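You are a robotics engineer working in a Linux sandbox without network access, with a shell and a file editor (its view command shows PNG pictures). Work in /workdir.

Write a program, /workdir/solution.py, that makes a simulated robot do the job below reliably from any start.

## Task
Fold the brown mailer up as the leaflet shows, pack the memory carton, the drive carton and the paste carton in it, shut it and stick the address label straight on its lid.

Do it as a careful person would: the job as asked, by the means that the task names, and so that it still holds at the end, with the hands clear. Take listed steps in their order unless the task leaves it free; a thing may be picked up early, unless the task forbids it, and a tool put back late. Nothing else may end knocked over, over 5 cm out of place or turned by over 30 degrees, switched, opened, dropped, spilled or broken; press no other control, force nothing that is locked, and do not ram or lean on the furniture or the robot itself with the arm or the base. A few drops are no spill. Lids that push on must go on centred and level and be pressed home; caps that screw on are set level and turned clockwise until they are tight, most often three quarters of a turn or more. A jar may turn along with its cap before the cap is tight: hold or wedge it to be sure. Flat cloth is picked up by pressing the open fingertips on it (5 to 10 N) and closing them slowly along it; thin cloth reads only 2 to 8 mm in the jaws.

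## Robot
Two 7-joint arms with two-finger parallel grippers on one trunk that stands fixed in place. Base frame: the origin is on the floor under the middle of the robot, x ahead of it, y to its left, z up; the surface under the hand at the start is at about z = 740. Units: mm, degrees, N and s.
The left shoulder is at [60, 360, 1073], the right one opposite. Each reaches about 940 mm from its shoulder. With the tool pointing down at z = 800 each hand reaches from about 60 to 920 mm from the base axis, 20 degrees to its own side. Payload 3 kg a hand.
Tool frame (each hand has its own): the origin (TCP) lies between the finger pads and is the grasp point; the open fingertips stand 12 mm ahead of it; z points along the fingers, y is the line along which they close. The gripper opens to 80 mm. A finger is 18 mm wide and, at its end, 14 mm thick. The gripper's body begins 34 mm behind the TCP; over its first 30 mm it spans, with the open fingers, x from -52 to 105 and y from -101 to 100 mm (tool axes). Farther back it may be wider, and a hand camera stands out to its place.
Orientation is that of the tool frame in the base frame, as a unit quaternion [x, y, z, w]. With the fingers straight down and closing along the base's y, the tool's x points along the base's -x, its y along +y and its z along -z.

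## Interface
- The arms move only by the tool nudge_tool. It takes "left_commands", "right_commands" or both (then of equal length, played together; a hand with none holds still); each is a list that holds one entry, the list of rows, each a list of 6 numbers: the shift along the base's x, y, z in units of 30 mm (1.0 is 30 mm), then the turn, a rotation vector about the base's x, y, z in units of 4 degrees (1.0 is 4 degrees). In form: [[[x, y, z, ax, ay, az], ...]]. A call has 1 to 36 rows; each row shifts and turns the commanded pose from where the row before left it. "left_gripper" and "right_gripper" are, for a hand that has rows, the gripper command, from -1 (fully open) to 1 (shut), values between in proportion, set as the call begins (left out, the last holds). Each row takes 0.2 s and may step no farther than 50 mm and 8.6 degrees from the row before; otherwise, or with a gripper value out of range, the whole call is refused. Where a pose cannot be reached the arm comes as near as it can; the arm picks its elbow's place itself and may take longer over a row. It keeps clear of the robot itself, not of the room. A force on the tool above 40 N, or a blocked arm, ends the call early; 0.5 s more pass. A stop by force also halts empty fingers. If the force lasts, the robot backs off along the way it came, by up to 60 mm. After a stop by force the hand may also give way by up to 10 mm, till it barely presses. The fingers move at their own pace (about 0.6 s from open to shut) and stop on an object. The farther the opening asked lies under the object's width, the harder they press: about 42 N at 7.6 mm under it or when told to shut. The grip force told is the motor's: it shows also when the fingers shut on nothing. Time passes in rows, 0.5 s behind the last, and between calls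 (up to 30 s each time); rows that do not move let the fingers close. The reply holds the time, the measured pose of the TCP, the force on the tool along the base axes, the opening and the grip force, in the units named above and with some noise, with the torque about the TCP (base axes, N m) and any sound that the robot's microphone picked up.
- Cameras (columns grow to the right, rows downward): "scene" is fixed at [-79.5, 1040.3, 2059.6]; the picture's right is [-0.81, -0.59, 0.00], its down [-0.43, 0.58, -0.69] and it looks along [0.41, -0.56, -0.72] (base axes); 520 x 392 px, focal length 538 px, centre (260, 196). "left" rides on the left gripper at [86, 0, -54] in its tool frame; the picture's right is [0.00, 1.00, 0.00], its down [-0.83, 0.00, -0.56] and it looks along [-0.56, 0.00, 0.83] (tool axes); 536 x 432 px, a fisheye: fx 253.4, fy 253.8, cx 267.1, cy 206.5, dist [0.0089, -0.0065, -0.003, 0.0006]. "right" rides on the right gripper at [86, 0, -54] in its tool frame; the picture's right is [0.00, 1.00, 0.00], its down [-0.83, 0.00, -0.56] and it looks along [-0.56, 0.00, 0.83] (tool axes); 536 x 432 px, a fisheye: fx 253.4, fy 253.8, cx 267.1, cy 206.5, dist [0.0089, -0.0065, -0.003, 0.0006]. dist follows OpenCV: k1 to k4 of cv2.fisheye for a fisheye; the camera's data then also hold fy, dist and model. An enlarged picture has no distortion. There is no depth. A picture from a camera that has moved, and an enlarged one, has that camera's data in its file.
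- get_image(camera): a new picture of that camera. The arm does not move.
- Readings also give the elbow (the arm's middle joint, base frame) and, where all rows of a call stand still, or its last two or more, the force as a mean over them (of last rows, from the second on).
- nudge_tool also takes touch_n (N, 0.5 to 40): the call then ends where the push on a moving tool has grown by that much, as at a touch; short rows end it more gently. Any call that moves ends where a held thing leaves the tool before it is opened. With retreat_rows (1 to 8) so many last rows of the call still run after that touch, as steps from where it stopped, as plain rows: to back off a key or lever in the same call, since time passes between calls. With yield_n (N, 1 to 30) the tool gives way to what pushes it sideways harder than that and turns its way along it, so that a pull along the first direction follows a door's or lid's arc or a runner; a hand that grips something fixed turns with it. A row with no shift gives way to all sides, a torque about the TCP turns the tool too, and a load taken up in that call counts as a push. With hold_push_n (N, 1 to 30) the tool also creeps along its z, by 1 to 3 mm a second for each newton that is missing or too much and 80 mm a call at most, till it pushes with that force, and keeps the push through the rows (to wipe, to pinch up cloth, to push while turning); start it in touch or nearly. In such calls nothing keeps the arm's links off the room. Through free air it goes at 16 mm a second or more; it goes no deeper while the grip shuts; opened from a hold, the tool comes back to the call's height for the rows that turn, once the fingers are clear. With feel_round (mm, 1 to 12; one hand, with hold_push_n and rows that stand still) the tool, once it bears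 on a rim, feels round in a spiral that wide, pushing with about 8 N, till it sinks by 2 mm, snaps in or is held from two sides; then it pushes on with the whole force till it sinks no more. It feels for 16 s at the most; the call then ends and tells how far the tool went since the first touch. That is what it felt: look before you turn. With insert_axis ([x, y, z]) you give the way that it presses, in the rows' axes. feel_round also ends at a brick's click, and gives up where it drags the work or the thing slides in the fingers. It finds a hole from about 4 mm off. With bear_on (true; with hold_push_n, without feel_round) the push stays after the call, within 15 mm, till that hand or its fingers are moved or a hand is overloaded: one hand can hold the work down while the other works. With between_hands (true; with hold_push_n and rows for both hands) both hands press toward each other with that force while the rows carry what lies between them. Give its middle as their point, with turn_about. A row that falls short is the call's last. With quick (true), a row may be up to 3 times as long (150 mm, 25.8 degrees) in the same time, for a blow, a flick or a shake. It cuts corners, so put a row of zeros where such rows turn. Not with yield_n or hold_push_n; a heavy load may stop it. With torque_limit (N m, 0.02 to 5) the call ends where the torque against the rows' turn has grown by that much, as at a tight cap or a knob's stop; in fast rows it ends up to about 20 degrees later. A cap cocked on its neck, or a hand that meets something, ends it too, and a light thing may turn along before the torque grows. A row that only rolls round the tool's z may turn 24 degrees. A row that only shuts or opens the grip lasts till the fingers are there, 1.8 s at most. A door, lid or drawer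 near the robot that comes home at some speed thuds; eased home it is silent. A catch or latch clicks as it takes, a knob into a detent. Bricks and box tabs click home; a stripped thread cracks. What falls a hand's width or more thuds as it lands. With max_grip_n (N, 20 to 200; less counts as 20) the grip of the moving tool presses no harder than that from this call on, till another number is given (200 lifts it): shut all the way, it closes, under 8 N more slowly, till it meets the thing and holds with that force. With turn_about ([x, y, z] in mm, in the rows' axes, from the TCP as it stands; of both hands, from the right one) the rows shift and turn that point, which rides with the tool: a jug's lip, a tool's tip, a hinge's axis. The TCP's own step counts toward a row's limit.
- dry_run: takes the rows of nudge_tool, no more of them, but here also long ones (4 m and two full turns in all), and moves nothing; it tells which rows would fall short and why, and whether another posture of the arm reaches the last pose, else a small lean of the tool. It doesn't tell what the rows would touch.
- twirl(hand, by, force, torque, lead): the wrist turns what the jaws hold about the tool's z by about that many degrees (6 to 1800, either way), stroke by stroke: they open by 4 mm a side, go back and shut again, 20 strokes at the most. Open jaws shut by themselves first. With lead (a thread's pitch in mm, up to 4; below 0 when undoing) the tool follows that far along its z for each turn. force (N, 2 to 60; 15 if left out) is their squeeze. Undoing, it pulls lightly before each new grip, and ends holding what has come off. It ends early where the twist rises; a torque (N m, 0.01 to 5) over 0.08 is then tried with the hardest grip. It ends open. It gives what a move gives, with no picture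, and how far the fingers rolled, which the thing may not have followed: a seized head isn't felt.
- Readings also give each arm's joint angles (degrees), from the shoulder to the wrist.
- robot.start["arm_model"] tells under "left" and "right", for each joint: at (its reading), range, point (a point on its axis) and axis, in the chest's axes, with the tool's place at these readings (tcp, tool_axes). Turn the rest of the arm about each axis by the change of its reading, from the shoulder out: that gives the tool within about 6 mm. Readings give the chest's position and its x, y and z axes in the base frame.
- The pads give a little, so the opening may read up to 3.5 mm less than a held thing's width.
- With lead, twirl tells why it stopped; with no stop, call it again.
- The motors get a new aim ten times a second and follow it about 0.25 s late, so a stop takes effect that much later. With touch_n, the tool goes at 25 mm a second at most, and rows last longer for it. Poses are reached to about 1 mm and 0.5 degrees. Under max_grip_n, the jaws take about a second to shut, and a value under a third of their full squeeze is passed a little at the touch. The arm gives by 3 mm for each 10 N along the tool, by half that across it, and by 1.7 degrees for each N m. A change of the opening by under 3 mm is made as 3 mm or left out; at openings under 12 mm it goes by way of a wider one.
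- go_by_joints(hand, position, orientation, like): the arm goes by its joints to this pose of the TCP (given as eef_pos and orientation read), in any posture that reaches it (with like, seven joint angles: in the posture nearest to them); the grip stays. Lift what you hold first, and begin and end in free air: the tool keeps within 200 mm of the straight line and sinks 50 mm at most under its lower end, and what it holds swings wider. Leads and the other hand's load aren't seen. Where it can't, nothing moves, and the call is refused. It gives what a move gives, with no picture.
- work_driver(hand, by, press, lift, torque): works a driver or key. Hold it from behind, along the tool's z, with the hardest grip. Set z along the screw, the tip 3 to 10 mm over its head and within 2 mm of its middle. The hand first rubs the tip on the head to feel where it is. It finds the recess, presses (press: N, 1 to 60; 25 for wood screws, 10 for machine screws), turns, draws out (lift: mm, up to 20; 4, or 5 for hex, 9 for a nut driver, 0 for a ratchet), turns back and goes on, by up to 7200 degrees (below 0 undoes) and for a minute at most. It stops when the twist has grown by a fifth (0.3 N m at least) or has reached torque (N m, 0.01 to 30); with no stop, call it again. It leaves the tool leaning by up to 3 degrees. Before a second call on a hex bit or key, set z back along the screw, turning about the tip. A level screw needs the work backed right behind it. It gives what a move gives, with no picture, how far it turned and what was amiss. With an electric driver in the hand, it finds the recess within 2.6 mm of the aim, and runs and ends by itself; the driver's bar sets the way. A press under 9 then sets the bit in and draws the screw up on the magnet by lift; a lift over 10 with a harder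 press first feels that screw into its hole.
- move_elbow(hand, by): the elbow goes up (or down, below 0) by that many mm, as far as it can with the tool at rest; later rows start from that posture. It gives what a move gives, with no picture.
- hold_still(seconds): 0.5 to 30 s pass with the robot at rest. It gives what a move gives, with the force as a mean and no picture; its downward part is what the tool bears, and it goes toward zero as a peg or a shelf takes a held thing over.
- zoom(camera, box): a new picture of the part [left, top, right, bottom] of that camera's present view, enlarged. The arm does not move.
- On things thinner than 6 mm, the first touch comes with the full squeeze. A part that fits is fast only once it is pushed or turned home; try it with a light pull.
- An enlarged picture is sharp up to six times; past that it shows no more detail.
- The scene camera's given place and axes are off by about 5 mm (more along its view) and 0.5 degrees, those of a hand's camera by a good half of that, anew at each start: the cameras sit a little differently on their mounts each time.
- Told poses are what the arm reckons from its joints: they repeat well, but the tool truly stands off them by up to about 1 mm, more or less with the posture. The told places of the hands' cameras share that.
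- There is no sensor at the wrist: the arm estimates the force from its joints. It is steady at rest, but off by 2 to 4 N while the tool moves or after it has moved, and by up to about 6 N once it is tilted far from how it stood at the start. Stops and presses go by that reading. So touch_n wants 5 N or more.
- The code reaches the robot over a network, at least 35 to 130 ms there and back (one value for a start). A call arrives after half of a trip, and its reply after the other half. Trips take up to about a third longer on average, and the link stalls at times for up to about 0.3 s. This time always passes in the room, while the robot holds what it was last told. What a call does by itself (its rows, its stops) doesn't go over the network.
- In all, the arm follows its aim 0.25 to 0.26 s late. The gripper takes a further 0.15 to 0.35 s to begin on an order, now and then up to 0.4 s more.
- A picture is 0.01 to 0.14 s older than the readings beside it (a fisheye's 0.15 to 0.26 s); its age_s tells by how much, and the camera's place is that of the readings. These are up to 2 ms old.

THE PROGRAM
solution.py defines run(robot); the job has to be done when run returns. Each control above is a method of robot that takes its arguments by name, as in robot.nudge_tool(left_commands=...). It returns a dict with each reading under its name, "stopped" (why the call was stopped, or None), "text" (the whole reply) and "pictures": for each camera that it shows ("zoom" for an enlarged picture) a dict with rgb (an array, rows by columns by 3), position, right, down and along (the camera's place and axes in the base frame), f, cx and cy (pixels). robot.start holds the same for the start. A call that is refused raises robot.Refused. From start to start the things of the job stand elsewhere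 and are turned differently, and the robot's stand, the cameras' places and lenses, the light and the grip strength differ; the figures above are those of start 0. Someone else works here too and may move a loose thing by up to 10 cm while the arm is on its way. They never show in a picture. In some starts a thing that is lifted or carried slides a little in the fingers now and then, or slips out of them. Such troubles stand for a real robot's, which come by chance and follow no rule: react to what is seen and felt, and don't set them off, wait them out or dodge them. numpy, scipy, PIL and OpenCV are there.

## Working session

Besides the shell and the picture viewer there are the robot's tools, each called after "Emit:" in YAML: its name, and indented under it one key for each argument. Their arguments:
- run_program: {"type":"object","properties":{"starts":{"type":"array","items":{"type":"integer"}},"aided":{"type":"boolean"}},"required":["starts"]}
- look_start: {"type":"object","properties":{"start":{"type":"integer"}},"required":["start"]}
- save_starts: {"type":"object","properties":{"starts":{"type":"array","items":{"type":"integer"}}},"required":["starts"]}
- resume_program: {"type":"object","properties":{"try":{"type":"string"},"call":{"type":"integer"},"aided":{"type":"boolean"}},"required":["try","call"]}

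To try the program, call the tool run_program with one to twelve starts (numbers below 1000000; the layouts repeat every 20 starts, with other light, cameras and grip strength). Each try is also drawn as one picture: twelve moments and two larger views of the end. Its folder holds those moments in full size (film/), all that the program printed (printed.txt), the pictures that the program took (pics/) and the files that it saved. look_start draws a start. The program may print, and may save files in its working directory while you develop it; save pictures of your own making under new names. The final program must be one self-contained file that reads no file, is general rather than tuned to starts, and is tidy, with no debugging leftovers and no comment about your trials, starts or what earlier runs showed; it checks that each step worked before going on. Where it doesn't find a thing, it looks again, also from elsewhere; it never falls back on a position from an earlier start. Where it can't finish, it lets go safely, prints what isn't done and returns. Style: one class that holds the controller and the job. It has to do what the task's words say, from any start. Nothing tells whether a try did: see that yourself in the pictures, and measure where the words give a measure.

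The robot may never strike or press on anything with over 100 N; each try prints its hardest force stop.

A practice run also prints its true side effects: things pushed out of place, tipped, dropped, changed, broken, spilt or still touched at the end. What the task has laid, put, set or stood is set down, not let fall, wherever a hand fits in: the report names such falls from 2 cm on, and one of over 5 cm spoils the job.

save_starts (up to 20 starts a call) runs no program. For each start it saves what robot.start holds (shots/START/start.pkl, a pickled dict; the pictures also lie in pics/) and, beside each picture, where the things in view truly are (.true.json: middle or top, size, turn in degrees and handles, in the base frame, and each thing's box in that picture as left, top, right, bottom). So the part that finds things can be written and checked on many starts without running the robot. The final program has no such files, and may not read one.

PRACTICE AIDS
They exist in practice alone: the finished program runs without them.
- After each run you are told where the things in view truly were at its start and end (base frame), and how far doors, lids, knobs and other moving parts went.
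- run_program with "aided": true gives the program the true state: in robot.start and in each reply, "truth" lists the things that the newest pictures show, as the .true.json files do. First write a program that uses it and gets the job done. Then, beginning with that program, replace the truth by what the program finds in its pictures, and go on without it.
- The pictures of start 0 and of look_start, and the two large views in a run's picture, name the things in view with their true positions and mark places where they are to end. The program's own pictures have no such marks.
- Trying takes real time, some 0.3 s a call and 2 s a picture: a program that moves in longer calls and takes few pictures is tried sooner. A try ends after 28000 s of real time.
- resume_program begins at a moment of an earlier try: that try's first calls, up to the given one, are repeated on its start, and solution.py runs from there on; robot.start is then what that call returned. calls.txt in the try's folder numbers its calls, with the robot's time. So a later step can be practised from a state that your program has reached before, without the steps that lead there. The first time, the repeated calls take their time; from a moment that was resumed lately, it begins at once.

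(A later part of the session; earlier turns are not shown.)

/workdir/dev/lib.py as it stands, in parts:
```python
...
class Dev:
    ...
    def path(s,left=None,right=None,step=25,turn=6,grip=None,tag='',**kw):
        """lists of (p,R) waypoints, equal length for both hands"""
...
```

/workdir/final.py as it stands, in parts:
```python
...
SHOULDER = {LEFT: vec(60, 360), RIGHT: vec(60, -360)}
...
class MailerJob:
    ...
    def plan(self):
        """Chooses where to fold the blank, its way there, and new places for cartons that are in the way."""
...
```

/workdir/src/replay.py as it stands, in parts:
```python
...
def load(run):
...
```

```bash
cd /workdir; cat src/overlay.py; cat src/build.sh src/res.sh src/notes.sh src/lg.sh src/replay.py; ls runs | tail -40
```

```text
import pickle, sys, time, traceback
from PIL import Image
np.set_printoptions(precision=1, suppress=True, linewidth=200)
TRUE = {'front': 'front wall', 'back': 'back wall', 'lid': 'lid', 'tuck': 'tuck flap'}
for _n in HAND.values():
    TRUE.update({f'{_n} front ear': f'{_n} front ear', f'{_n} back ear': f'{_n} back ear', f'{_n} wing': f'{_n} lid wing',
                 f'{_n} outer': f'{_n} outer wall', f'{_n} top': f'{_n} wall top', f'{_n} inner': f'{_n} inner wall'})
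KEEP = ('mounts', 'place', 'folds', 'holder', 'held_by', 'anchor', 'cartons', 'carried', 'label', 'near_edge', 'right_edge', 'back', 'work_place', 'aim', 'postures')


class Done(BaseException):
    pass


class Dev(MailerJob):
    override, first, last, state, keep_pictures = False, None, None, None, True

    def __init__(s, robot):
        robot.start.setdefault('arm_model', ARM)
        s.T, s.now, s.n, s.out, s.meta, s.notes = {}, [], 0, open('log.txt', 'w'), [], []
        super().__init__(robot)
        s.truth(robot.start)
        if s.state:
            s.n, state = s.state
            for k, v in state.items(): setattr(s, k, v)

    def log(s, *a):
        print(f"[{s.n}] t{s.reading['time']:.0f}", *a, file=s.out, flush=True)

    def note(s, *a):
        s.log('**', *a); s.notes.append(f'[{s.n}]' + ' '.join(map(str, a))[:90])

    def truth(s, r):
        t = r.get('truth')
        if t:
            t = t['things'] if isinstance(t, dict) else t
            s.now = [x['name'].replace('brown mailer ', '') for x in t]
            for n, x in zip(s.now, t):
                if n in s.T and (n == 'brown mailer' or 'carton' in n or 'label' in n) and hasattr(s, 'carried'):
                    d = vec(*x['centre']) - s.T[n]['centre']
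                    if np.linalg.norm(d) > 15 and not (s.carried and s.carried in n) and not (s.held_by in ('front', 'wall')) and not ('carton' in n and s.folds['left wing'] > 60):
                        s.note('JUMP', n, d)
            s.T.update(zip(s.now, t))

    def true_place(s):
        m = s.T.get('brown mailer')
        return vec(*m['centre'][:2], wrap(m['yaw'] + 90)) if m and 'brown mailer' in s.now else None

    def angles(s):
        ab = lambda n: ''.join(w[0] for w in n.split()).upper()
        p = s.true_place()
        return ' '.join(f"{ab(n)}={s.T[n]['now']:.0f}" for n in sorted(s.now) if 'now' in s.T[n] and abs(s.T[n]['now']) > 1.6) + \
            ('' if p is None or s.place is None else f" |err {s.place - p} t{s.T['brown mailer']['tilt']}")

    def call(s, control, **a):
        s.n += 1
        where = '/'.join(f.name for f in traceback.extract_stack()[:-1] if f.name not in ('play', 'move', 'call', 'run', 'work', 'attempt', 'shift', '<module>', '<lambda>', '<listcomp>'))
        before = [(s.pose(h)[0], s.force(h)) for h in SIDE]
        r = super().call(control, **a); s.truth(r)
        hands = [h for h in SIDE if h + '_commands' in a or a.get('hand') == h]
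        if hands:
            f = lambda v, n=0: ','.join(f'{x:.{n}f}' for x in v)
            loc = (lambda p: p) if s.place is None else s.local
            extra = ' / '.join(l for l in r['text'].split('\n') if 'heard' in l or 'short by' in l or 'leant' in l)[:200]
            s.log('/'.join(where.split('/')[-3:]), *[f"{h[0]}({f(loc(s.pose(h)[0]), 1)}) F({f(s.force(h) @ turn(Z, 0 if s.place is None else s.place[2]))}) w{s.opening(h):.0f} j{f(s.reading[h + '_joint angles'])} e{f(s.reading[h + '_elbow'])}" for h in hands], s.angles(), extra)
            if 'seat_wall' in where:
                for h in hands:
                    if h + ' inner wall' in s.now and h + ' wall top' in s.now:
                        a, b, c = (s.T[f'{h} {k}']['now'] for k in ('outer wall', 'wall top', 'inner wall'))
                        tip = vec(98, HALF) + polar(a, 68.3) + polar(a + b, 6.8) + polar(a + b + c, 67.4)
                        s.log(f"SEAT {h[0]} w{s.opening(h):.1f} z{s.local(s.pose(h)[0])[2]:.1f} F{s.force(h)[2]:.0f} {a:.1f}/{b:.1f}/{c:.1f} tip {tip[0]:.1f},{tip[1]:.1f} BW{s.T['back wall']['now']:.0f}", '!' * r['text'].count('click'))
            if r['stopped'] and 'held thing' in r['stopped']: s.log('HELD', r['stopped'][8:40], before, [(s.pose(h)[0], s.force(h)) for h in SIDE])
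            if r['stopped'] and 'as was asked' not in r['stopped'] and not ('held thing' in r['stopped'] and not s.carried): s.note('STOP', where.split('/')[-1], r['stopped'][11:75])
            elif 'short by' in extra: s.note('SHORT', '/'.join(where.split('/')[-2:]), extra[:60])
        return r

    def develop(s, hand, picture):
        if s.keep_pictures:
            Image.fromarray(np.asarray(picture['rgb']).astype(np.uint8)).save(f'v{s.n:03d}.png')
            s.meta.append(dict(n=s.n, hand=hand, picture={k: v for k, v in picture.items() if k != 'rgb'}, by=[f.name for f in traceback.extract_stack()[-7:-2]],
                               reading={k: v for k, v in s.reading.items() if k.startswith(('left', 'right'))}, place=s.place, folds=dict(s.folds),
                               mounts=dict(s.mounts), truth=dict(s.T), now=list(s.now)))
        return super().develop(hand, picture)

    def overlap(s, views, place):
        s.iou = super().overlap(views, place); s.ious.append(round(float(s.iou), 2))
        return s.iou

    def look(s, *hands, folds=()):
        s.ious, before, nominal = [], s.place, dict(s.folds)
        try: moved = super().look(*hands, folds=folds)
        except RuntimeError:
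            s.note('UNSEEN', s.ious)
            if not s.override: raise
            moved = 0
        p = s.true_place()
        s.log('LOOK', hands, s.ious, f'moved {moved:.1f}', '' if p is None else f'err {s.place - p}', *[f"{n} {s.folds[n]:.0f}/{s.T.get(TRUE[n], {}).get('now', -99):.0f}" for n in folds])
        if p is not None and s.distance(s.place, p) > 6.5:
            s.note('PLACE', s.place - p)
            if s.override:
                s.place = p; moved = s.distance(before, p)
                if s.holder: s.hold(s.holder, s.held_by)
        for n in folds:
            if TRUE[n] in s.now and abs(s.T[TRUE[n]]['now'] - s.folds[n]) > 12:
                s.note('FOLD', n, f"{s.folds[n]:.0f}/{s.T[TRUE[n]]['now']:.0f}")
                if s.override: s.folds[n] = s.T[TRUE[n]]['now']
            elif TRUE[n] not in s.now and s.override and 'outer' not in n: s.folds[n] = nominal[n]
        return moved

    def find_carton(s, views, name, guess, span):
        p, score = super().find_carton(views, name, guess, span); t = s.T.get(name + ' carton')
        s.log('CARTON', name, p, f'{score:.2f}', t and (p - vec(*t['centre'][:2], t['yaw']), t['tilt']))
        return p, score

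    def find_label(s, views, guess, span):
        p, score = super().find_label(views, guess, span); t = s.T.get('address label')
        s.log('LABEL', p, f'{score:.2f}', t and p - vec(*t['centre'][:2], t['yaw'] + 90))
        return p, score

    def plan(s):
        r = super().plan(); s.log('PLAN', s.place, '->', r[0][-1], r[1], r[2], s.near_edge, s.right_edge)
        return r

    def label_slip(s):
        try: slip = super().label_slip()
        except RuntimeError:
            s.note('NOLABEL')
            if not s.override: raise
            slip = np.zeros(3); s.carried = 'label'
        s.log('SLIP', slip, s.T.get('address label'))
        return slip

    def attempt(s, what, step, *a, **k):
        if s.first:
            if not what.startswith(s.first): return
            s.first = None
        pickle.dump((s.n, {k: getattr(s, k) for k in KEEP if hasattr(s, k)}), open(f'state{s.n:03d}.pkl', 'wb'))
        s.log('=====', what)
        if s.last and what.startswith(s.last): raise Done
        def logged(*a):
            try: return step(*a)
            except RuntimeError as e: s.note('FAIL', what, e); raise
        return super().attempt(what, logged, *a, **k)


def run(robot):
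    job = Dev(robot)
    out, sys.stdout = sys.stdout, job.out
    try: job.work()
    except Done: pass
    except Exception: job.note('CRASH'); traceback.print_exc(file=job.out)
    finally:
        sys.stdout = out; job.log('END', job.angles()); pickle.dump(job.meta, open('meta.pkl', 'wb'))
        print(job.n, 'calls,', len(job.notes), 'notes')

ARM = {'left': {'at': [12.95, 3.97, 7.38, 114.14, -0.55, 61.99, 20.58], 'range': [[-164.0, 164.0], [-99.0, 99.0], [-164.0, 164.0], [6.0, 174.0], [-164.0, 164.0], [-33.0, 179.0], [-209.0, 119.0]], 'point': [[60.0, 360.0, 0.0], [60.0, 360.0, 0.0], [81.3, 355.1, 315.2], [158.5, 326.5, 309.6], [512.3, 194.5, 201.7], [512.3, 194.5, 201.7], [594.6, 163.6, 94.6]], 'axis': [[0.0, 0.0, -1.0], [0.2241, 0.9746, 0.0], [-0.0674, 0.0155, -0.9976], [0.3471, 0.9378, -0.0089], [-0.8261, 0.3102, 0.4705], [0.3513, 0.9363, -0.0004], [0.0011, 0.0, 1.0]], 'slides': [False, False, False, False, False, False, False], 'tcp': [594.5, 163.6, -5.4], 'tool_axes': [[-1.0, -0.0003, 0.0011], [-0.0003, 1.0, 0.0], [-0.0011, 0.0, -1.0]]}, 'right': {'at': [2.83, -3.36, 1.77, 132.37, 0.13, 50.99, 4.47], 'range': [[-164.0, 164.0], [-99.0, 99.0], [-164.0, 164.0], [6.0, 174.0], [-164.0, 164.0], [-33.0, 179.0], [-209.0, 119.0]], 'point': [[60.0, -360.0, 0.0], [60.0, -360.0, 0.0], [41.5, -360.9, 315.5], [123.6, -354.3, 320.3], [472.8, -326.6, 142.7], [472.8, -326.6, 142.7], [560.5, -319.7, 35.7]], 'axis': [[0.0, 0.0, 1.0], [-0.0494, 0.9988, 0.0], [-0.0585, -0.0029, 0.9983], [-0.0801, 0.9968, -0.0018], [0.7746, 0.0611, -0.6294], [-0.0787, 0.9969, -0.0001], [0.0001, -0.0001, -1.0]], 'slides': [False, False, False, False, False, False, False], 'tcp': [560.6, -319.7, -64.3], 'tool_axes': [[-1.0, -0.0008, -0.0001], [-0.0008, 1.0, -0.0001], [0.0001, -0.0001, -1.0]]}}
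#!/bin/bash
# build.sh            -> final program in /workdir/final.py
# build.sh dev 'code' -> solution.py with the logging overlay
cd /workdir/src; cat a_head.py b_see.py c_plan.py d_job.py > ../final.py
if [ "$1" = dev ]; then (cat ../final.py overlay.py; echo "$2") > ../solution.py; fi
python -m pyflakes ../final.py 2>/dev/null; wc -l ../final.py
#!/bin/bash
# res.sh run n 'first step' ['extra code']
cd /workdir; code=$(python3 - "$@" <<'P'
import sys,glob,base64
d=glob.glob('/workdir/runs/'+sys.argv[1]+'*')[0]
b=base64.b64encode(open(f'{d}/state{int(sys.argv[2]):03d}.pkl','rb').read()).decode()
print(f"import base64\nDev.state=pickle.loads(base64.b64decode('{b}'))\nDev.first={sys.argv[3]!r}\nDev.override=True")
print(sys.argv[4] if len(sys.argv)>4 else '')
P
); src/build.sh dev "$code"
#!/bin/bash
for d in /workdir/runs/$1*; do echo "== $(basename $d) $(grep -o 'PLAN.*' $d/log.txt | head -1 | cut -c6-50)"; grep -E '\*\*|Gave up|is folded' $d/log.txt | sed 's/\] t[0-9]* \*\*/]/' | cut -c1-${2:-80} | head -${3:-7}; done
#!/bin/bash
# lg.sh run from to keys-regex [joints]
python3 - "$@" <<'P'
import sys,re,glob
run,a,b,keys=sys.argv[1],int(sys.argv[2]),int(sys.argv[3]),sys.argv[4].split(',') if len(sys.argv)>4 else []
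J=len(sys.argv)>5
for l in open(glob.glob('/workdir/runs/'+run+'*')[0]+'/log.txt'):
    m=re.match(r'\[(\d+)\] t\d+ (.*)',l)
    if not m or not a<=int(m[1])<=b: continue
    t=m[2]
    if t.startswith(('**','LOOK','=====','CARTON','LABEL','SLIP')): print(m[1],t[:90]); continue
    fn=t.split()[0].split('/')[-1][:9]; hs=re.findall(r'([lr]\(\S+\)) F(\(\S+\)) (w\d+) (j\S+)',t); A=dict(re.findall(r'(\w+)=(-?\d+)',t))
    e=re.search(r'\|err \[(.*?)\] t(\d+)',t)
    print(m[1],fn,*[' '.join((re.sub(r'\.\d','',h[0]) if J else h[0],h[1],h[2])+((h[3],) if J else ())) for h in hs],' '.join(f'{k}{A[k]}' for k in keys if k in A),('e'+','.join(f'{float(x):.0f}' for x in e[1].split())+(' t'+e[2] if e[2]!='0' else '')) if e and 'e' in keys else '','CLICK'*t.count('click'))
P
import sys; sys.path[:0]=['/workdir','/workdir/dev']
import final as F, numpy as np, pickle, glob
from PIL import Image
np.set_printoptions(precision=2,suppress=True,linewidth=200)
def load(run):
    d=glob.glob(f'/workdir/runs/{run}*')[0]; M=pickle.load(open(d+'/meta.pkl','rb'))
    class Rb: start=pickle.load(open('/workdir/shots/14/start.pkl','rb'))
    j=F.MailerJob(Rb)
    def view(m):
        j.reading.update(m['reading']); j.mounts=dict(m['mounts']); j.place=m['place']; j.folds=dict(m['folds'])
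        return j.develop(m['hand'],{**m['picture'],'rgb':np.array(Image.open(f"{d}/v{m['n']:03d}.png"))})
    return d,M,j,view
072_start104
072_start105
072_start106
072_start107
072_start108
072_start109
073_start100
073_start103
073_start104
073_start107
073_start108
073_start113
073_start118
073_start119
074_start100
075_start120
075_start121
075_start122
075_start125
075_start128
075_start131
075_start133
075_start134
075_start137
075_start138
076_start140
076_start141
076_start143
076_start145
076_start148
076_start149
076_start151
076_start152
076_start153
076_start158
077_start141
078_start141
079_start141
080_start141
081_start141
```

```bash
cd /workdir; src/notes.sh 076 110 9; ls start0/pics; python3 -c "
import json;d=json.load(open('shots/14/pics/000_scene.true.json'))
t=d['things'] if isinstance(d,dict) else d
for x in t:
    if 'label' in x['name'] or 'leaf' in x['name'] or 'lid'==x['name'][-3:]: print(x)
print([k for k in d] if isinstance(d,dict) else '')
"
```

```text
== 076_start140 [461.3 102.2   3.8] -> [450.  30.   0.] {'mem
[77] STOP push row 6 (left hand): the force on the tool passed its limit at 40 
[271] t443 SEAT l w9.3 z40.0 F28 90.3/80.1/100.2 tip 91.6,3.4 BW86 **
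[283] PLACE [7.9 6.  0.4]
[327] STOP seat_wall row 3 (right hand): the force on the tool passed its limit at 40
[339] t571 SEAT r w12.5 z38.5 F23 90.4/90.0/90.2 tip 91.4,2.2 BW87 **
[347] PLACE [ 7.6  0.1 -4.3]
[373] JUMP memory carton [  0.   1. -16.]
[403] JUMP drive carton [  0.  -1. -16.]
[431] JUMP paste carton [  0.   0. -16.]
== 076_start141 [387.1 141.4  -3.1] -> [440.  60.  -0.] {'pas
[254] STOP seat_wall row 3 (left hand): the force on the tool passed its limit at 40 
[267] t424 SEAT l w10.1 z38.6 F28 89.8/88.4/92.0 tip 91.7,2.5 BW84 **
[329] t536 SEAT r w10.1 z38.9 F28 90.1/87.5/92.8 tip 91.6,2.5 BW88 **
[336] PLACE [ 6.   3.5 -4.8]
[362] JUMP memory carton [  0.   0. -17.]
[420] JUMP paste carton [  0.   0. -16.]
[484] JUMP brown mailer [31.  2. -1.]
[488] JUMP brown mailer [-13. -23.  -1.]
[501] FAIL shut the lid the tuck flap is not in the box
== 076_start143 [383.2  78.9 -29.7] -> [420.  -0.   5.] {'mem
[31] SHORT park/set_down right hand out of reach, approached as far as the arm can: r
[31] FAIL move the memory carton aside the right arm falls short
[35] SHORT recover/let_go right hand out of reach, approached as far as the arm can: r
[38] SHORT let_go/rest right hand out of reach, approached as far as the arm can: r
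[300] STOP seat_wall row 3 (left hand): the force on the tool passed its limit at 40 
[307] STOP seat_wall row 4 (left hand): the force on the tool passed its limit at 40 
[313] t493 SEAT l w10.2 z39.4 F27 89.9/85.0/95.4 tip 91.7,2.9 BW86 **
[375] t601 SEAT r w10.4 z38.7 F30 90.0/88.1/92.3 tip 91.7,2.5 BW89 **
[382] PLACE [ 5.4  1.4 -2.8]
== 076_start145 [457.2   0.1  23. ] -> [410. -10.   0.] {'mem
[20] SHORT round_lid/hop right hand out of reach, approached as far as the arm can: r
[20] FAIL move the memory carton aside the right arm falls short
[49] SHORT make_room/rest right hand out of reach, approached as far as the arm can: r
[97] STOP push row 5 (left hand): the force on the tool passed its limit at 40 
[305] t473 SEAT l w12.9 z38.7 F19 90.4/88.4/92.0 tip 91.7,2.4 BW86 **
[374] t593 SEAT r w12.2 z38.7 F16 90.2/90.8/89.3 tip 91.3,2.1 BW89 **
[382] PLACE [ 5.9  0.5 -3.8]
[388] SHORT round_lid/hop right hand out of reach, approached as far as the arm can: r
[388] FAIL pack the memory carton the right arm falls short
== 076_start148 [ 341.4 -109.2   -0.8] -> [400. -90.   5.] {'
[305] t509 SEAT l w10.5 z38.8 F28 89.8/89.3/91.1 tip 91.7,2.4 BW86 **
[331] STOP loosen row 4 (right hand): the force on the tool passed its limit at 40
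[331] FAIL fold the right wall stopped in row 4 (right hand): the force on the tool passed its limit at 40 N (
[375] t634 SEAT r w12.2 z38.5 F26 90.4/88.7/91.6 tip 91.5,2.4 BW90 **
[382] PLACE [ 7.2  3.  -4.7]
[433] PLACE [-0.5  6.5 -0.3]
[437] JUMP drive carton [  0.  -1. -16.]
[473] PLACE [-0.4  7.5 -0.3]
[485] PLACE [-0.1  6.7  0.2]
== 076_start149 [430.2 127.6  28.2] -> [430.  40.  -0.] {'mem
[295] t476 SEAT l w12.2 z38.2 F19 90.4/90.5/88.9 tip 90.5,2.1 BW87 **
[363] t601 SEAT r w9.4 z42.8 F28 90.3/80.9/99.4 tip 91.6,3.3 BW88 **
[370] PLACE [ 7.3 -1.3 -4.9]
[396] JUMP memory carton [  0.   1. -16.]
[424] JUMP drive carton [  0.   0. -17.]
[454] JUMP paste carton [  0.   0. -17.]
[518] JUMP brown mailer [34.  4. -1.]
[522] JUMP brown mailer [-17. -28.   0.]
[531] JUMP brown mailer [-24.   0.   0.]
== 076_start151 [427.6  93.7  10.7] -> [490.  40.   0.] {} 0.
[238] STOP seat_wall row 3 (left hand): the force on the tool passed its limit at 40 
[245] STOP seat_wall row 2 (left hand): the force on the tool passed its limit at 40 
[260] PLACE [ 6.8 -1.1  2.8]
[260] FAIL fold the left wall the left wall has not latched
[267] PLACE [ 9.5 -0.6  0.8]
[279] t445 SEAT l w29.7 z39.8 F22 90.3/80.3/99.0 tip 90.5,3.4 BW82 **
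[341] t556 SEAT r w10.6 z39.1 F28 90.3/85.9/94.4 tip 91.6,2.7 BW88 **
[348] PLACE [ 6.5  3.1 -3.9]
[374] JUMP memory carton [  0.   1. -16.]
== 076_start152 [426.7 106.3   1.6] -> [480.  70.   0.] {'dri
[53] STOP push row 5 (left hand): the force on the tool passed its limit at 40 
[261] t411 SEAT l w12.4 z38.3 F26 89.9/89.0/91.4 tip 91.7,2.4 BW85 **
[329] t532 SEAT r w9.2 z40.7 F-3 90.0/81.7/98.7 tip 91.7,3.2 BW88 **
[329] STOP push row 4 (right hand): the force on the tool passed its limit at 40
[366] JUMP memory carton [  0.   1. -16.]
[393] STOP pack row 3 (right hand): the held thing left the tool; the commanded 
[393] FAIL pack the drive carton stopped in row 3 (right hand): the held thing left the tool; the commanded po
[432] FAIL pack the drive carton a thing is not found
[471] FAIL pack the drive carton a thing is not found
== 076_start153 [568.4 -68.3 129.8] -> [470. -30.   0.] {'mem
[260] STOP seat_wall row 2 (left hand): the force on the tool passed its limit at 40 
[266] t429 SEAT l w10.7 z38.8 F28 90.0/88.0/92.4 tip 91.7,2.5 BW85 **
[278] PLACE [8.  6.9 1.5]
[322] STOP seat_wall row 3 (right hand): the force on the tool passed its limit at 40
[328] t541 SEAT r w11.2 z38.7 F28 90.1/88.4/92.0 tip 91.7,2.4 BW89 **
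[335] PLACE [ 5.7  3.8 -3. ]
[360] JUMP memory carton [  0.   1. -16.]
[421] JUMP paste carton [  0.   0. -16.]
[485] JUMP brown mailer [30.  3. -1.]
== 076_start158 [387.2 241.6   1.9] -> [400.  90.  -5.] {'mem
[31] STOP set_down row 3 (right hand): the arm was blocked (arm near the robot's bo
[31] FAIL move the memory carton aside stopped in row 3 (right hand): the arm was blocked (arm near the robot'
[160] STOP take_front row 2 (left hand): the arm was blocked (arm near the robot's bod
[160] FAIL fold the right front ear stopped in row 2 (left hand): the arm was blocked (arm near the robot's bo
[337] t554 SEAT l w30.2 z38.8 F25 90.3/88.2/92.2 tip 91.7,2.4 BW84 **
[349] PLACE [11.8  3.8  2. ]
[393] t662 SEAT r w12.2 z39.2 F15 90.4/82.1/97.8 tip 91.1,3.1 BW87 **
[401] PLACE [ 8.3 -0.5 -5.4]
[458] JUMP drive carton [  0.  -1. -16.]
000_left.json
000_left.png
000_right.json
000_right.png
000_scene.json
000_scene.png
{'name': 'address label', 'centre': [600.0, 312.0, 815.0], 'size': [60.0, 85.0, 0.0], 'yaw': -72.0, 'tilt': 0, 'foot_top_z': [814.0, 816.0], 'box': [52, 253, 129, 285]}
{'name': 'label feeder', 'centre': [639.0, 325.0, 777.0], 'size': [120.0, 118.0, 75.0], 'yaw': -72.0, 'tilt': 0, 'foot_top_z': [740.0, 815.0], 'box': [2, 241, 122, 338]}
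{'name': 'brown mailer lid', 'centre': [629.0, 61.0, 741.0], 'moves': 'turns', 'axis': [0.14, -0.99, 0.0], 'pivot': [574.0, 53.0, 741.0], 'now': -0.0, 'shut_open': [90.0, 0.0], 'box': [136, 208, 235, 263]}
['time_s', 'things']
```

```bash
cd /workdir; cat src/kin.py; cat src/all.py
```

```text
"""batched arm kinematics that mimic the robot's pseudo-inverse tracking"""
import sys; sys.path[:0]=['/workdir','/workdir/dev']
import numpy as np, pickle
from scipy.spatial.transform import Rotation as Rot
np.set_printoptions(precision=1, suppress=True, linewidth=220)
AM=pickle.load(open('/workdir/shots/14/start.pkl','rb'))['arm_model']
LIM=np.array(AM['left']['range']); CH=np.array([0,0,1073.])
def K(a): return np.array([[0,-a[2],a[1]],[a[2],0,-a[0]],[-a[1],a[0],0]])
MOD={h:[(np.array(a)/np.linalg.norm(a),np.array(c),q0) for a,c,q0 in zip(m['axis'],m['point'],m['at'])] for h,m in AM.items() if h in('left','right')}
def fk(h,q):
    N=len(q); R=np.tile(np.eye(3),(N,1,1)); t=np.zeros((N,3)); ax=np.empty((N,7,3)); pt=np.empty((N,7,3))
    for i,(a,c,q0) in enumerate(MOD[h]):
        ax[:,i]=R@a; pt[:,i]=R@c+t; d=np.radians(q[:,i]-q0)[:,None,None]; k=K(a); Q=np.eye(3)+np.sin(d)*k+(1-np.cos(d))*(k@k)
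        t=np.einsum('nij,nj->ni',R,c-Q@c)+t; R=R@Q
    return R@np.array(AM[h]['tcp'])+t+CH,R@np.array(AM[h]['tool_axes']).T,ax,pt+CH
def err(p,R,P,Q):
    D=Q@R.transpose(0,2,1); w=.5*np.stack([D[:,2,1]-D[:,1,2],D[:,0,2]-D[:,2,0],D[:,1,0]-D[:,0,1]],1)
    s=np.linalg.norm(w,axis=1,keepdims=True); c=(np.trace(D,axis1=1,axis2=2)[:,None]-1)/2
    return np.hstack([(P-p)/300,w*np.arctan2(s,c)/np.maximum(s,1e-9)])
def jac(p,ax,pt): return np.concatenate([np.cross(ax,p[:,None]-pt)/300,ax],2).transpose(0,2,1)
def step(h,q,P,Q,null=None,avoid=True):
    p,R,ax,pt=fk(h,q); e=err(p,R,P,Q); J=jac(p,ax,pt); Ji=J.transpose(0,2,1)@np.linalg.inv(J@J.transpose(0,2,1)+1e-3*np.eye(6))
    n=np.linalg.norm(e,axis=1,keepdims=True); dq=np.einsum('nij,nj->ni',Ji,e*np.minimum(1,.3/np.maximum(n,1e-9)))
    g=np.zeros_like(q) if null is None else null(q,pt)
    if avoid: g=g+np.radians(np.maximum(LIM[:,0]+17-q,0)-np.maximum(q-LIM[:,1]+17,0))*.5
    dq+=g-np.einsum('nij,nj->ni',Ji@J,g)
    return np.clip(q+np.degrees(dq),LIM[:,0],LIM[:,1]),n[:,0]*300
def swivel(h,pt):
    """elbow's angle from the top, outward positive"""
    S,E,W=pt[:,0],pt[:,3],pt[:,4]; a=W-S; a/=np.linalg.norm(a,axis=1,keepdims=True); up=np.array([0,0,1.])-a*a[:,2:]; up/=np.linalg.norm(up,axis=1,keepdims=True)
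    left=np.cross(up,a); return np.degrees(np.arctan2(((E-S)*left).sum(1),((E-S)*up).sum(1)))*(1 if h=='left' else -1)
def set_swivel(h,q,P,Q,psi,it=70):
    for _ in range(it):
        p,R,ax,pt=fk(h,q); n=np.linalg.svd(jac(p,ax,pt))[2][:,-1]; s0=swivel(h,pt); d=swivel(h,fk(h,q+n*.1)[3])-s0
        q=q+n*np.clip((psi-s0)*.1/np.where(abs(d)<1e-4,1e-4,d),-4,4)[:,None]; q,e=step(h,q,P,Q,avoid=False)
        f=(q[:,1]<0)&(q[:,0]>30)&(q[:,2]<-17); q[f,0]-=180; q[f,1]*=-1; q[f,2]+=180
    return q
def like(h,P,Q,L,it=150):
    q=np.tile(np.array(L,float),(len(P),1))
    for _ in range(it): q,e=step(h,q,P,Q,lambda q,pt:np.radians(np.array(L)-q)*.15,False)
    for _ in range(5): q,e=step(h,q,P,Q,None,False)
    return q
def caps(h,q):
    p,R,ax,pt=fk(h,q); w=pt[:,4]; a5=ax[:,4]*np.sign((ax[:,4]*(w-pt[:,3])).sum(1))[:,None]; n=ax[:,5]*(-1 if h=='left' else 1); z=R[:,:,2]
    sg=lambda a,b,k=5:a[:,None]+np.linspace(0,1,k)[None,:,None]*(b-a)[:,None]
    return {'fore':(sg(pt[:,3],w-230*a5),60),'plate':(sg(w+85*n,w-190*a5+70*n),40),'w5':(sg(w-10*n,w+80*n,3),52),'l6':(sg(w,p-207*z,3),46),'col':(sg(p-120*z,p-225*z,4),46),
            'hand':(sg(p-68*z-70*R[:,:,1],p-68*z+70*R[:,:,1],7),34),'cam':(sg(p-54*z+90*R[:,:,0],p-95*z+30*R[:,:,0],3),16)}
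def gap(ql,qr):
    A,B=caps('left',ql),caps('right',qr); st=lambda C:(np.concatenate([a for a,r in C.values()],1),np.concatenate([[r]*a.shape[1] for a,r in C.values()]),np.concatenate([[k not in('hand','cam')]*a.shape[1] for k,(a,r) in C.items()]))
    (a,ra,ia),(b,rb,ib)=st(A),st(B); D=np.linalg.norm(a[:,:,None]-b[:,None],axis=3)-ra[:,None]-rb
    return np.where(ia[:,None]|ib,D,999).min((1,2))
def record(place=(480,40,0),job=None,world=None):
    """the program's rows, with no vision: list of (step, function, kind, data)"""
    import importlib, final as F, traceback
    importlib.reload(F); S=[]
    class Rb:
        class Refused(Exception): pass
        start=pickle.load(open('/workdir/shots/14/start.pkl','rb')); r=dict(start); t=0; n=0
        def out(s): s.n+=1; return {**s.r,'stopped':None,'text':'heard: click, click\n'}
        def fn(s): return '/'.join([f.name for f in traceback.extract_stack() if f.filename.endswith('final.py') and f.name not in('play','move','call','shift','work','attempt','<lambda>','push','grip')][-2:])
        def nudge_tool(s,**a):
            out={}
            for h in F.SIDE:
                if h+'_commands' in a:
                    rows=a[h+'_commands'][0]; assert 0<len(rows)<=36; p=np.array(s.r[h+'_eef_pos']); R=Rot.from_quat(s.r[h+'_orientation']); out[h]=[]
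                    for w in rows:
                        w=np.array(w); assert np.linalg.norm(w[:3])*30<=50.01 and np.linalg.norm(w[3:])*4<=8.601
                        p=p+w[:3]*30; R=Rot.from_rotvec(w[3:]*4,degrees=True)*R; out[h].append((p,R.as_matrix()))
                    s.r[h+'_eef_pos']=p; s.r[h+'_orientation']=R.as_quat(); s.r[h+'_contact_force']=[0,0,0]
                    if 'hold_push_n' in a: s.r[h+'_contact_force']=-np.array(a['insert_axis'])*9
                    if h+'_gripper' in a: assert abs(a[h+'_gripper'])<=1; s.r[h+'_grip_width']=max(3,40*(1-a[h+'_gripper']))
                    if a.get('max_grip_n')==20: s.r[h+'_grip_width']=s.w
            s.t+=.2*len(rows)+.7; S.append((s.step,s.fn(),'rows',out,dict(j.folds),{h:s.r[h+'_grip_width'] for h in F.SIDE})); return s.out()
        def hold_still(s,seconds): s.t+=seconds; return s.out()
        def go_by_joints(s,hand,position,orientation,like):
            s.r[hand+'_eef_pos']=position; s.r[hand+'_orientation']=orientation; s.t+=3
            S.append((s.step,s.fn(),'swing',(hand,np.array(position),Rot.from_quat(orientation).as_matrix(),like),None,None)); return s.out()
    class M(job or F.MailerJob):
        def survey(s):
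            s.place=F.vec(*place); s.label=F.vec(620,380,0); s.cartons={n:F.vec(x,-220,h) for n,x,h in(('memory',380,10),('drive',560,60),('paste',680,-40))}
            s.__dict__.update(world or {}); s.view_from(s.place,130,150,960,45); s.rest('left')
        def make_room(s):
            if world: return super().make_room()
            s.work_place=[s.place,s.place]; s.rest('right')
        def look(s,*h,**k): s.robot.t+=len(h); return 0
        def picture(s,h): s.robot.t+=1
        def seek(s,h,find,p): return np.array(p)
        def pick(s,n): s.robot.w=F.CARTONS[n][0][1]; super().pick(n)
        def packed(s,*a): return True
        def box_place(s): return super().box_place() if world else s.place+(0,0,1e-3)
        def distance(s,a,b): return 30 if 0<abs(a[2]-b[2])<.01 else super().distance(a,b)
        def label_slip(s): return np.zeros(3)
        def check_label(s): pass
        def lid_angle(s,*a): return 90
        def attempt(s,what,step,*a,**k): s.robot.step=what; return step(*a)
    r=Rb(); j=M(r); j.work(); world or print(r.n,'calls',round(r.t),'s'); return S,j
def simulate(S,places,policy=None,likes=None,ref=(480,40,0),show=None):
    """per step and hand: worst values over the rows, one entry a scenario"""
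    places=np.array(places,float); N=len(places); Rz=Rot.from_euler('z',places[:,2:]-ref[2],degrees=True).as_matrix()
    tf=lambda p,R:(Rz@(p-(ref[0],ref[1],0))+np.c_[places[:,:2],np.zeros(N)],Rz@R)
    q={h:np.tile(AM[h]['at'],(N,1)).astype(float) for h in('left','right')}; out={}; last=None; aim={}
    for k,(st,fn,kind,data,folds,grips) in enumerate(S):
        if st!=last and policy and len(aim)==2: policy(st,q,aim)
        last=st; o=out.setdefault(st,{})
        if kind=='swing':
            h,p,R,L=data; aim[h]=(np.tile(p,(N,1)),np.tile(R,(N,1,1))) if fn.endswith('rest/swing') else tf(p,R); L=(likes or {}).get(k,L); q[h]=like(h,*aim[h],L); continue
        for i in range(len(next(iter(data.values())))):
            for h in data:
                aim[h]=tf(*data[h][i]); q0=q[h]
                for _ in range(2): q[h],e=step(h,q[h],*aim[h])
                mg=np.minimum(q[h]-LIM[:,0],LIM[:,1]-q[h])
                for key,v in (('rate',abs(q[h]-q0).max(1)),('lim',-mg.min(1)),('err',e)):
                    if key=='lim': o[h[0],'which']=np.where(v>o.get((h[0],key),-999),mg.argmin(1)+1,o.get((h[0],'which'),0))
                    o[h[0],key]=np.maximum(o.get((h[0],key),-999),v)
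            if i%3==0 or i==len(data[h])-1: o['gap']=np.minimum(o.get('gap',999),gap(q['left'],q['right']))
        if show is not None: show(st,fn,data,q)
    return out
def segments(S,places,choose=None,ref=(480,40,0)):
    """worst values per stretch of a hand between its swings; choose(k,hand,q,aim,fn) may change the posture after a swing"""
    places=np.array(places,float); N=len(places); Rz=Rot.from_euler('z',places[:,2:]-ref[2],degrees=True).as_matrix()
    tf=lambda p,R:(Rz@(p-(ref[0],ref[1],0))+np.c_[places[:,:2],np.zeros(N)],Rz@R)
    q={h:np.tile(AM[h]['at'],(N,1)).astype(float) for h in('left','right')}; out={}; cur={}
    for k,(st,fn,kind,data,folds,grips) in enumerate(S):
        if kind=='swing':
            h,p,R,L=data; aim=(np.tile(p,(N,1)),np.tile(R,(N,1,1))) if fn.endswith('rest/swing') else tf(p,R)
            q[h]=like(h,*aim,L,60)
            if choose: q[h]=choose(k,h,q[h],aim,fn,L)
            cur[h]=(k,'side' if R[2,2]>-.9 else 'above'); continue
        for i in range(len(next(iter(data.values())))):
            for h in data:
                aim=tf(*data[h][i]); q0=q[h]
                for _ in range(2): q[h],e=step(h,q[h],*aim)
                for _ in range(8):
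                    if e.max()<1.5: break
                    q[h],e=step(h,q[h],*aim)
                mg=np.minimum(q[h]-LIM[:,0],LIM[:,1]-q[h]); o=out.setdefault((h,cur.get(h),st),{})
                for key,v in (('rate',abs(q[h]-q0).max(1)),('lim',-mg.min(1)),('err',e)):
                    if key=='lim': o['which']=np.where(v>o.get(key,-999),mg.argmin(1)+1,o.get('which',0)); o['where']=np.where(v>o.get(key,-999),fn,o.get('where',''))
                    if not(key!='lim' and i==0 and k and S[k-1][2]=='swing'): o[key]=np.maximum(o.get(key,-999),v)
            if i%2==0 or i==len(data[h])-1:
                g=gap(q['left'],q['right'])
                for h in data: o=out[h,cur.get(h),st]; o['gap']=np.minimum(o.get('gap',999),g)
    return out
import sys; sys.path.insert(0,'/workdir/src')
from kin import *
import io, contextlib
W=pickle.load(open('/workdir/src/worlds.pkl','rb'))
for s in map(int,sys.argv[1:]):
    b=io.StringIO()
    with contextlib.redirect_stdout(b): S,j=record(world=dict(W[s]))
    t=f"{s} {np.round(W[s]['place'])}->{None if j.work_place is None else np.round(j.work_place[-1])}->{np.round(j.place)} parks {sum('aside' in x[0] and x[1].endswith('set_down') for x in S)//4} "+('' if 'folded, packed' in b.getvalue() else b.getvalue()[:60])
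    for (h,seg,st),o in segments(S,[(480,40,0)]).items():
        if seg is None: continue
        u=''.join(f' {tag}{v[0]:.0f}' for tag,v,b in (('e',o['err'],o['err']>2.5),('r',o['rate'],o['rate']>33),('g',o['gap'],o['gap']<15)) if b[0])
        if u: t+=f"\n     {h[0]} {st[-20:]}{u} j{int(o['which'][0])}:{-o['lim'][0]:.0f} {o['where'][0][-18:]}"
    print(t,flush=True)
```

```bash
cd /workdir; src/lg.sh 076_start143 14 40 x J; echo; src/lg.sh 076_start145 14 24 x J;  src/lg.sh 076_start145 383 392 x J; echo; src/lg.sh 076_start158 14 32 x J; grep -h PLAN runs/076_start1{43,45,58}/log.txt | cut -c1-250; grep -h -m1 -A0 'blocked' runs/076_start158/log.txt | cut -c1-300
```

```text
15 LABEL [486.1 378.2 -27.6] 0.70 [1.1 0.2 0.4]
16 rest l(11,279,300) (-1,-2,-1) w80 j19,-11,-14,135,-3,55,-128   
17 swing l(-2,322,310) (-2,-1,2) w80 j-85,74,110,127,-65,95,-44   
17 CARTON memory [ 405.5 -165.6   23.6] 0.62 (array([-0.5, -1.6,  0.6]), 0)
17 CARTON drive [ 552.7 -175.9    9.8] 0.66 (array([ 0.7,  0.1, -0.2]), 0)
17 CARTON paste [ 672.8 -208.3  115. ] 0.55 (array([-0.2, -1.3,  2. ]), 0)
17 ===== make room
17 PLAN   
18 rest r(298,-226,299) (0,0,-1) w80 j14,-9,-3,134,-0,55,-123   
19 swing r(353,-303,310) (2,0,-0) w80 j-85,74,110,128,-65,95,-44   
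19 ===== move the memory carton aside
20 hop r(139,-201,89) (1,-0,2) w68 j-67,70,82,152,-92,66,61   
22 CARTON memory [ 406.5 -164.5   23.2] 0.77 (array([ 0.5, -0.5,  0.2]), 0)
23 pick r(140,-200,42) (1,0,0) w68 j-63,71,73,149,-100,63,64   
24 pick r(140,-200,20) (1,-1,0) w68 j-61,72,69,148,-103,61,64   
25 grip r(140,-200,20) (0,-1,0) w45 j-61,72,69,148,-103,61,64   
26 hop r(140,-200,48) (1,-2,-2) w45 j-63,71,74,150,-99,63,63   
27 hop r(139,-332,50) (0,0,-1) w45 j-58,17,53,165,-92,13,84   
28 set_down r(139,-333,32) (0,0,-0) w45 j-57,24,51,162,-101,18,91   
29 set_down r(139,-333,20) (2,0,-0) w45 j-56,28,49,161,-105,20,94   
30 grip r(139,-333,20) (2,0,-1) w51 j-56,28,49,161,-105,20,94   
31 set_down r(139,-333,66) (1,-1,-1) w51 j-32,4,32,170,-65,2,64   
31 ** SHORT park/set_down right hand out of reach, approached as far as the arm can: r
31 ** FAIL move the memory carton aside the right arm falls short
32 let_go l(-2,321,309) (-2,-2,1) w80 j-85,74,110,127,-65,95,-44   
33 let_go l(-3,321,390) (-0,-1,-0) w80 j-83,70,117,120,-58,101,-45   
34 let_go r(139,-333,66) (-0,-1,-1) w77 j-32,4,31,170,-66,2,65   
35 let_go r(139,-333,66) (-0,-1,-1) w77 j-32,4,31,170,-66,2,65   
35 ** SHORT recover/let_go right hand out of reach, approached as far as the arm can: r
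36 rest l(-3,321,336) (-1,-1,-0) w80 j-84,73,112,125,-63,97,-44   
37 swing l(-3,321,309) (-1,-1,0) w80 j-85,74,110,128,-65,95,-44   
38 rest r(139,-333,66) (1,0,-0) w77 j-32,4,31,170,-66,2,65   
38 ** SHORT let_go/rest right hand out of reach, approached as far as the arm can: r
39 swing r(353,-304,310) (1,-1,-0) w77 j-85,74,110,128,-65,95,-44   
40 hop l(60,255,230) (-1,-0,-0) w80 j-71,77,99,127,-74,90,-63   

15 LABEL [501.2 358.7  14.2] 0.82 [ 0.2 -0.3 -0.8]
16 rest l(202,230,299) (-1,-1,1) w80 j7,-6,1,131,0,55,-127   
17 swing l(216,299,310) (-1,-2,0) w80 j-85,73,110,128,-65,94,-44   
17 CARTON memory [ 294.3 -202.6  -75.1] 0.62 (array([-1.7, -0.6,  0.9]), 0)
17 CARTON drive [ 432.5 -276.8  168.8] 0.75 (array([-1.5, -1.8, -0.2]), 0)
17 CARTON paste [ 679.8 -123.9  -44.7] 0.74 (array([ 0.8,  1.1, -0.7]), 0)
17 ===== make room
17 PLAN   
18 rest r(-23,-305,299) (0,-1,-1) w80 j7,-6,1,131,0,56,-127   
19 swing r(-64,-363,310) (0,-0,-0) w80 j-85,73,110,127,-64,94,-44   
19 ===== move the memory carton aside
20 hop r(-220,-137,101) (-0,-1,-2) w68 j-98,19,110,174,-46,18,-46   
20 ** SHORT round_lid/hop right hand out of reach, approached as far as the arm can: r
20 ** FAIL move the memory carton aside the right arm falls short
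21 let_go l(216,299,310) (-0,-1,-0) w80 j-85,73,110,128,-64,94,-44   
22 let_go l(216,299,390) (-1,-1,-0) w80 j-84,69,117,120,-58,101,-46   
23 let_go r(-220,-137,101) (-0,-1,-1) w80 j-98,19,110,174,-46,18,-46   
24 let_go r(-221,-143,182) (0,-2,-2) w80 j-112,47,125,173,-46,47,-46   
383 grip l(55,82,169) (-1,-1,-0) w44 j18,6,7,144,91,46,-143   
384 release l(54,139,209) (-1,-2,0) w44 j14,-3,3,148,81,51,-137   
385 pack l(39,259,229) (-3,-1,-0) w44 j5,-14,-4,154,58,55,-129   
386 rest r(102,-320,300) (1,-1,-0) w40 j-86,72,110,132,-63,92,-40   
387 swing r(125,-352,309) (-0,-2,0) w40 j-85,73,110,127,-64,94,-44   
388 hop r(-76,-278,125) (1,-1,1) w68 j-121,30,116,174,-50,30,-46   
388 ** SHORT round_lid/hop right hand out of reach, approached as far as the arm can: r
388 ** FAIL pack the memory carton the right arm falls short
389 let_go l(39,259,229) (-1,-1,1) w70 j5,-14,-4,154,58,55,-129   
390 let_go l(40,316,286) (-1,-2,1) w70 j-1,-20,-9,151,47,66,-124   
391 let_go r(-76,-278,125) (1,-1,0) w80 j-121,30,115,174,-50,30,-46   
392 let_go r(-75,-284,205) (-0,-0,-1) w80 j-129,51,129,172,-43,54,-48   

15 LABEL [629.7 454.9 -19.9] 0.71 [ 0.7 -0.1  0.1]
16 rest l(149,124,300) (-0,4,-2) w80 j12,-11,-13,136,-3,55,-134   
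17 swing l(156,113,310) (-0,-1,-2) w80 j-86,71,109,128,-64,93,-44   
17 CARTON memory [ 347.5 -110.4 -189.4] 0.61 (array([  -2.5,   -2.4, -360.4]), 0)
17 CARTON drive [517.9 -49.7 -63.1] 0.64 (array([-1.1, -0.7, -0.1]), 0)
17 CARTON paste [613.   -4.9 -55. ] 0.73 (array([1. , 0.1, 0. ]), 0)
17 ===== make room
17 PLAN   
18 rest r(130,-456,300) (0,-0,-0) w80 j12,-7,5,131,1,56,-118   
19 swing r(132,-606,309) (1,0,-0) w80 j-85,74,110,127,-65,95,-44   
19 ===== move the memory carton aside
20 hop r(-52,-348,90) (0,-1,2) w68 j-54,60,82,153,-88,62,108   
22 CARTON memory [ 350.3 -108.7  170.8] 0.79 (array([ 0.3, -0.7, -0.2]), 0)
23 pick r(-49,-348,41) (0,0,1) w68 j-48,62,72,150,-96,58,111   
24 pick r(-49,-347,20) (0,0,0) w68 j-45,64,68,149,-99,58,112   
25 grip r(-49,-347,20) (0,0,0) w45 j-45,64,68,149,-99,58,112   
26 hop r(-49,-347,48) (1,-0,-0) w44 j-48,61,73,151,-94,58,110   
27 hop r(-108,-368,51) (0,0,0) w45 j-56,57,72,160,-95,48,12   
28 set_down r(-108,-368,32) (-0,-1,0) w45 j-53,58,68,159,-99,48,13   
29 set_down r(-108,-368,21) (-0,1,-0) w45 j-52,60,66,158,-102,48,14   
30 grip r(-108,-368,21) (0,-0,-1) w51 j-52,60,66,158,-102,48,14   
31 set_down r(-108,-367,58) (-1,0,-0) w51 j-16,13,44,165,-56,6,-7   
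31 ** STOP set_down row 3 (right hand): the arm was blocked (arm near the robot's bo
31 ** FAIL move the memory carton aside stopped in row 3 (right hand): the arm was blocked (a
32 let_go l(156,114,309) (0,0,-2) w80 j-86,71,109,128,-64,93,-45   
[17] t24 PLAN [383.2  78.9 -29.7] -> [420.  -0.   5.] {'memory': array([ 340., -280.,    0.]), 'drive': array([ 580., -230.,    0.])} 24.886328802883952 260.5274160816034 -310.0035086671943
[17] t24 PLAN [457.2   0.1  23. ] -> [410. -10.   0.] {'memory': array([ 300., -230.,   90.]), 'drive': array([ 520., -280.,    0.]), 'paste': array([ 660., -240.,  150.])} 15.61233207720646 261.14100494001957 -310.882153911636
[17] t25 PLAN [387.2 241.6   1.9] -> [400.  90.  -5.] {'memory': array([ 290., -130.,   90.]), 'drive': array([ 530., -140.,  120.]), 'paste': array([ 620., -110.,   60.])} 20.20610195265928 259.27381714640705 -209.99163156858236
[31] t63 ** STOP set_down row 3 (right hand): the arm was blocked (arm near the robot's bo
```

```bash
cd /workdir; cat > /tmp/pl.py <<'E'
import sys; sys.path[:0]=['/workdir','/workdir/dev']
import final as F, numpy as np, pickle, time
np.set_printoptions(precision=0,suppress=True,linewidth=220)
W=pickle.load(open('/workdir/src/worlds.pkl','rb'))
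class Rb: start=pickle.load(open('/workdir/shots/14/start.pkl','rb'))
for s in (map(int,sys.argv[1:]) if len(sys.argv)>1 else sorted(W)):
    j=F.MailerJob(Rb); j.__dict__.update(W[s]); t=time.time()
    d=lambda p:int(np.linalg.norm(p[:2]-F.SHOULDER['right']))
    try:
        r,parks,c=j.plan()
        print(s,j.place,'->',r[-1],f'c{c:.0f} edge{j.near_edge:.0f},{j.right_edge:.0f}',' '.join(f"{n[0]}{d(p)}"+(f">{d(parks[n])}{parks[n]}" if n in parks else '') for n,p in j.cartons.items()),f'{time.time()-t:.0f}s',flush=True)
    except RuntimeError as e: print(s,e)
E
src/build.sh; python3 /tmp/pl.py
```

```text
1591 ../final.py
0 [460. 103.   4.] -> [480.  10.  -0.] c3 edge310,-259 m489>340[ 370. -220.    0.] d616 p662>730[ 760. -150.  150.] 4s
1 [388. 141.  -3.] -> [450.  30.   5.] c4 edge261,-262 m334>316[ 320. -180.   90.] d622 p544>526[ 570. -230.    0.] 4s
2 [509.  30. -12.] -> [470.   0.  -5.] c0 edge310,-359 m339 d539 p676 4s
3 [384.  80. -30.] -> [410. -30.   0.] c25 edge261,-309 m398>498[ 550. -270.    0.] d526>273[ 310. -250.  120.] p631 5s
4 [517. 129.  -4.] -> [480.  40.  -0.] c2 edge359,-308 m464>383[ 430. -260.  150.] d544 p705 4s
5 [457.   0.  23.] -> [410. -20.   0.] c16 edge260,-311 m281>277[ 310. -240.   90.] d381>496[ 550. -280.    0.] p663>629[ 680. -250.  150.] 4s
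6 [476. -10.  22.] -> [460.  50.   0.] c0 edge359,-362 m711 d391 p633 4s
7 [536. 128.   3.] -> [510. 140.   5.] c3 edge412,-259 m467 d815>763[770. -80. 120.] p661 4s
8 [ 343. -110.   -1.] -> [ 420. -100.   -0.] c14 edge262,-410 m368>629[ 680. -250.   90.] d486>500[ 560. -330.   90.] p608 4s
9 [430. 127.  28.] -> [420.  60.  -5.] c11 edge325,-261 m362>572[ 610. -200.  150.] d477>452[ 490. -220.    0.] p662>650[ 660. -110.   60.] 5s
10 [411.  53.  18.] -> [440.  40.   0.] c3 edge311,-313 m334>326[ 350. -210.   90.] d648 p532 4s
11 [428.  93.  10.] -> [490.  40.  -0.] c0 edge310,-308 m354 d526 p686 4s
12 [427. 105.   1.] -> [430.  30.   0.] c5 edge325,-262 m733 d557>540[ 570. -180.    0.] p366>638[ 670. -170.   90.] 4s
13 [569. -69. 130.] -> [480. -30.  -5.] c4 edge310,-360 m434>327[ 380. -290.  120.] d694 p556 4s
14 [451.  36.   8.] -> [480. -30.   0.] c2 edge359,-309 m750 d438>347[ 390. -250.   90.] p602 4s
15 [480.  71.  -2.] -> [470.  20.   0.] c3 edge317,-306 m400>347[ 390. -250.  120.] d589 p629>695[ 750. -270.    0.] 4s
16 [463.  51.  11.] -> [480.  50.   5.] c0 edge352,-258 m399 d779 p615 4s
17 [495. -39.  12.] -> [440. -30.   5.] c2 edge312,-410 m313 d415 p611 4s
18 [386. 242.   2.] -> [400. 100.  -5.] c26 edge261,-208 m382>332[ 290. -120.   90.] d553>523[ 530. -130.  120.] p657>429[ 450. -180.    0.] 4s
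19 [566.  58. -14.] -> [490.  70.   5.] c0 edge358,-359 m421 d613 p770 3s
```

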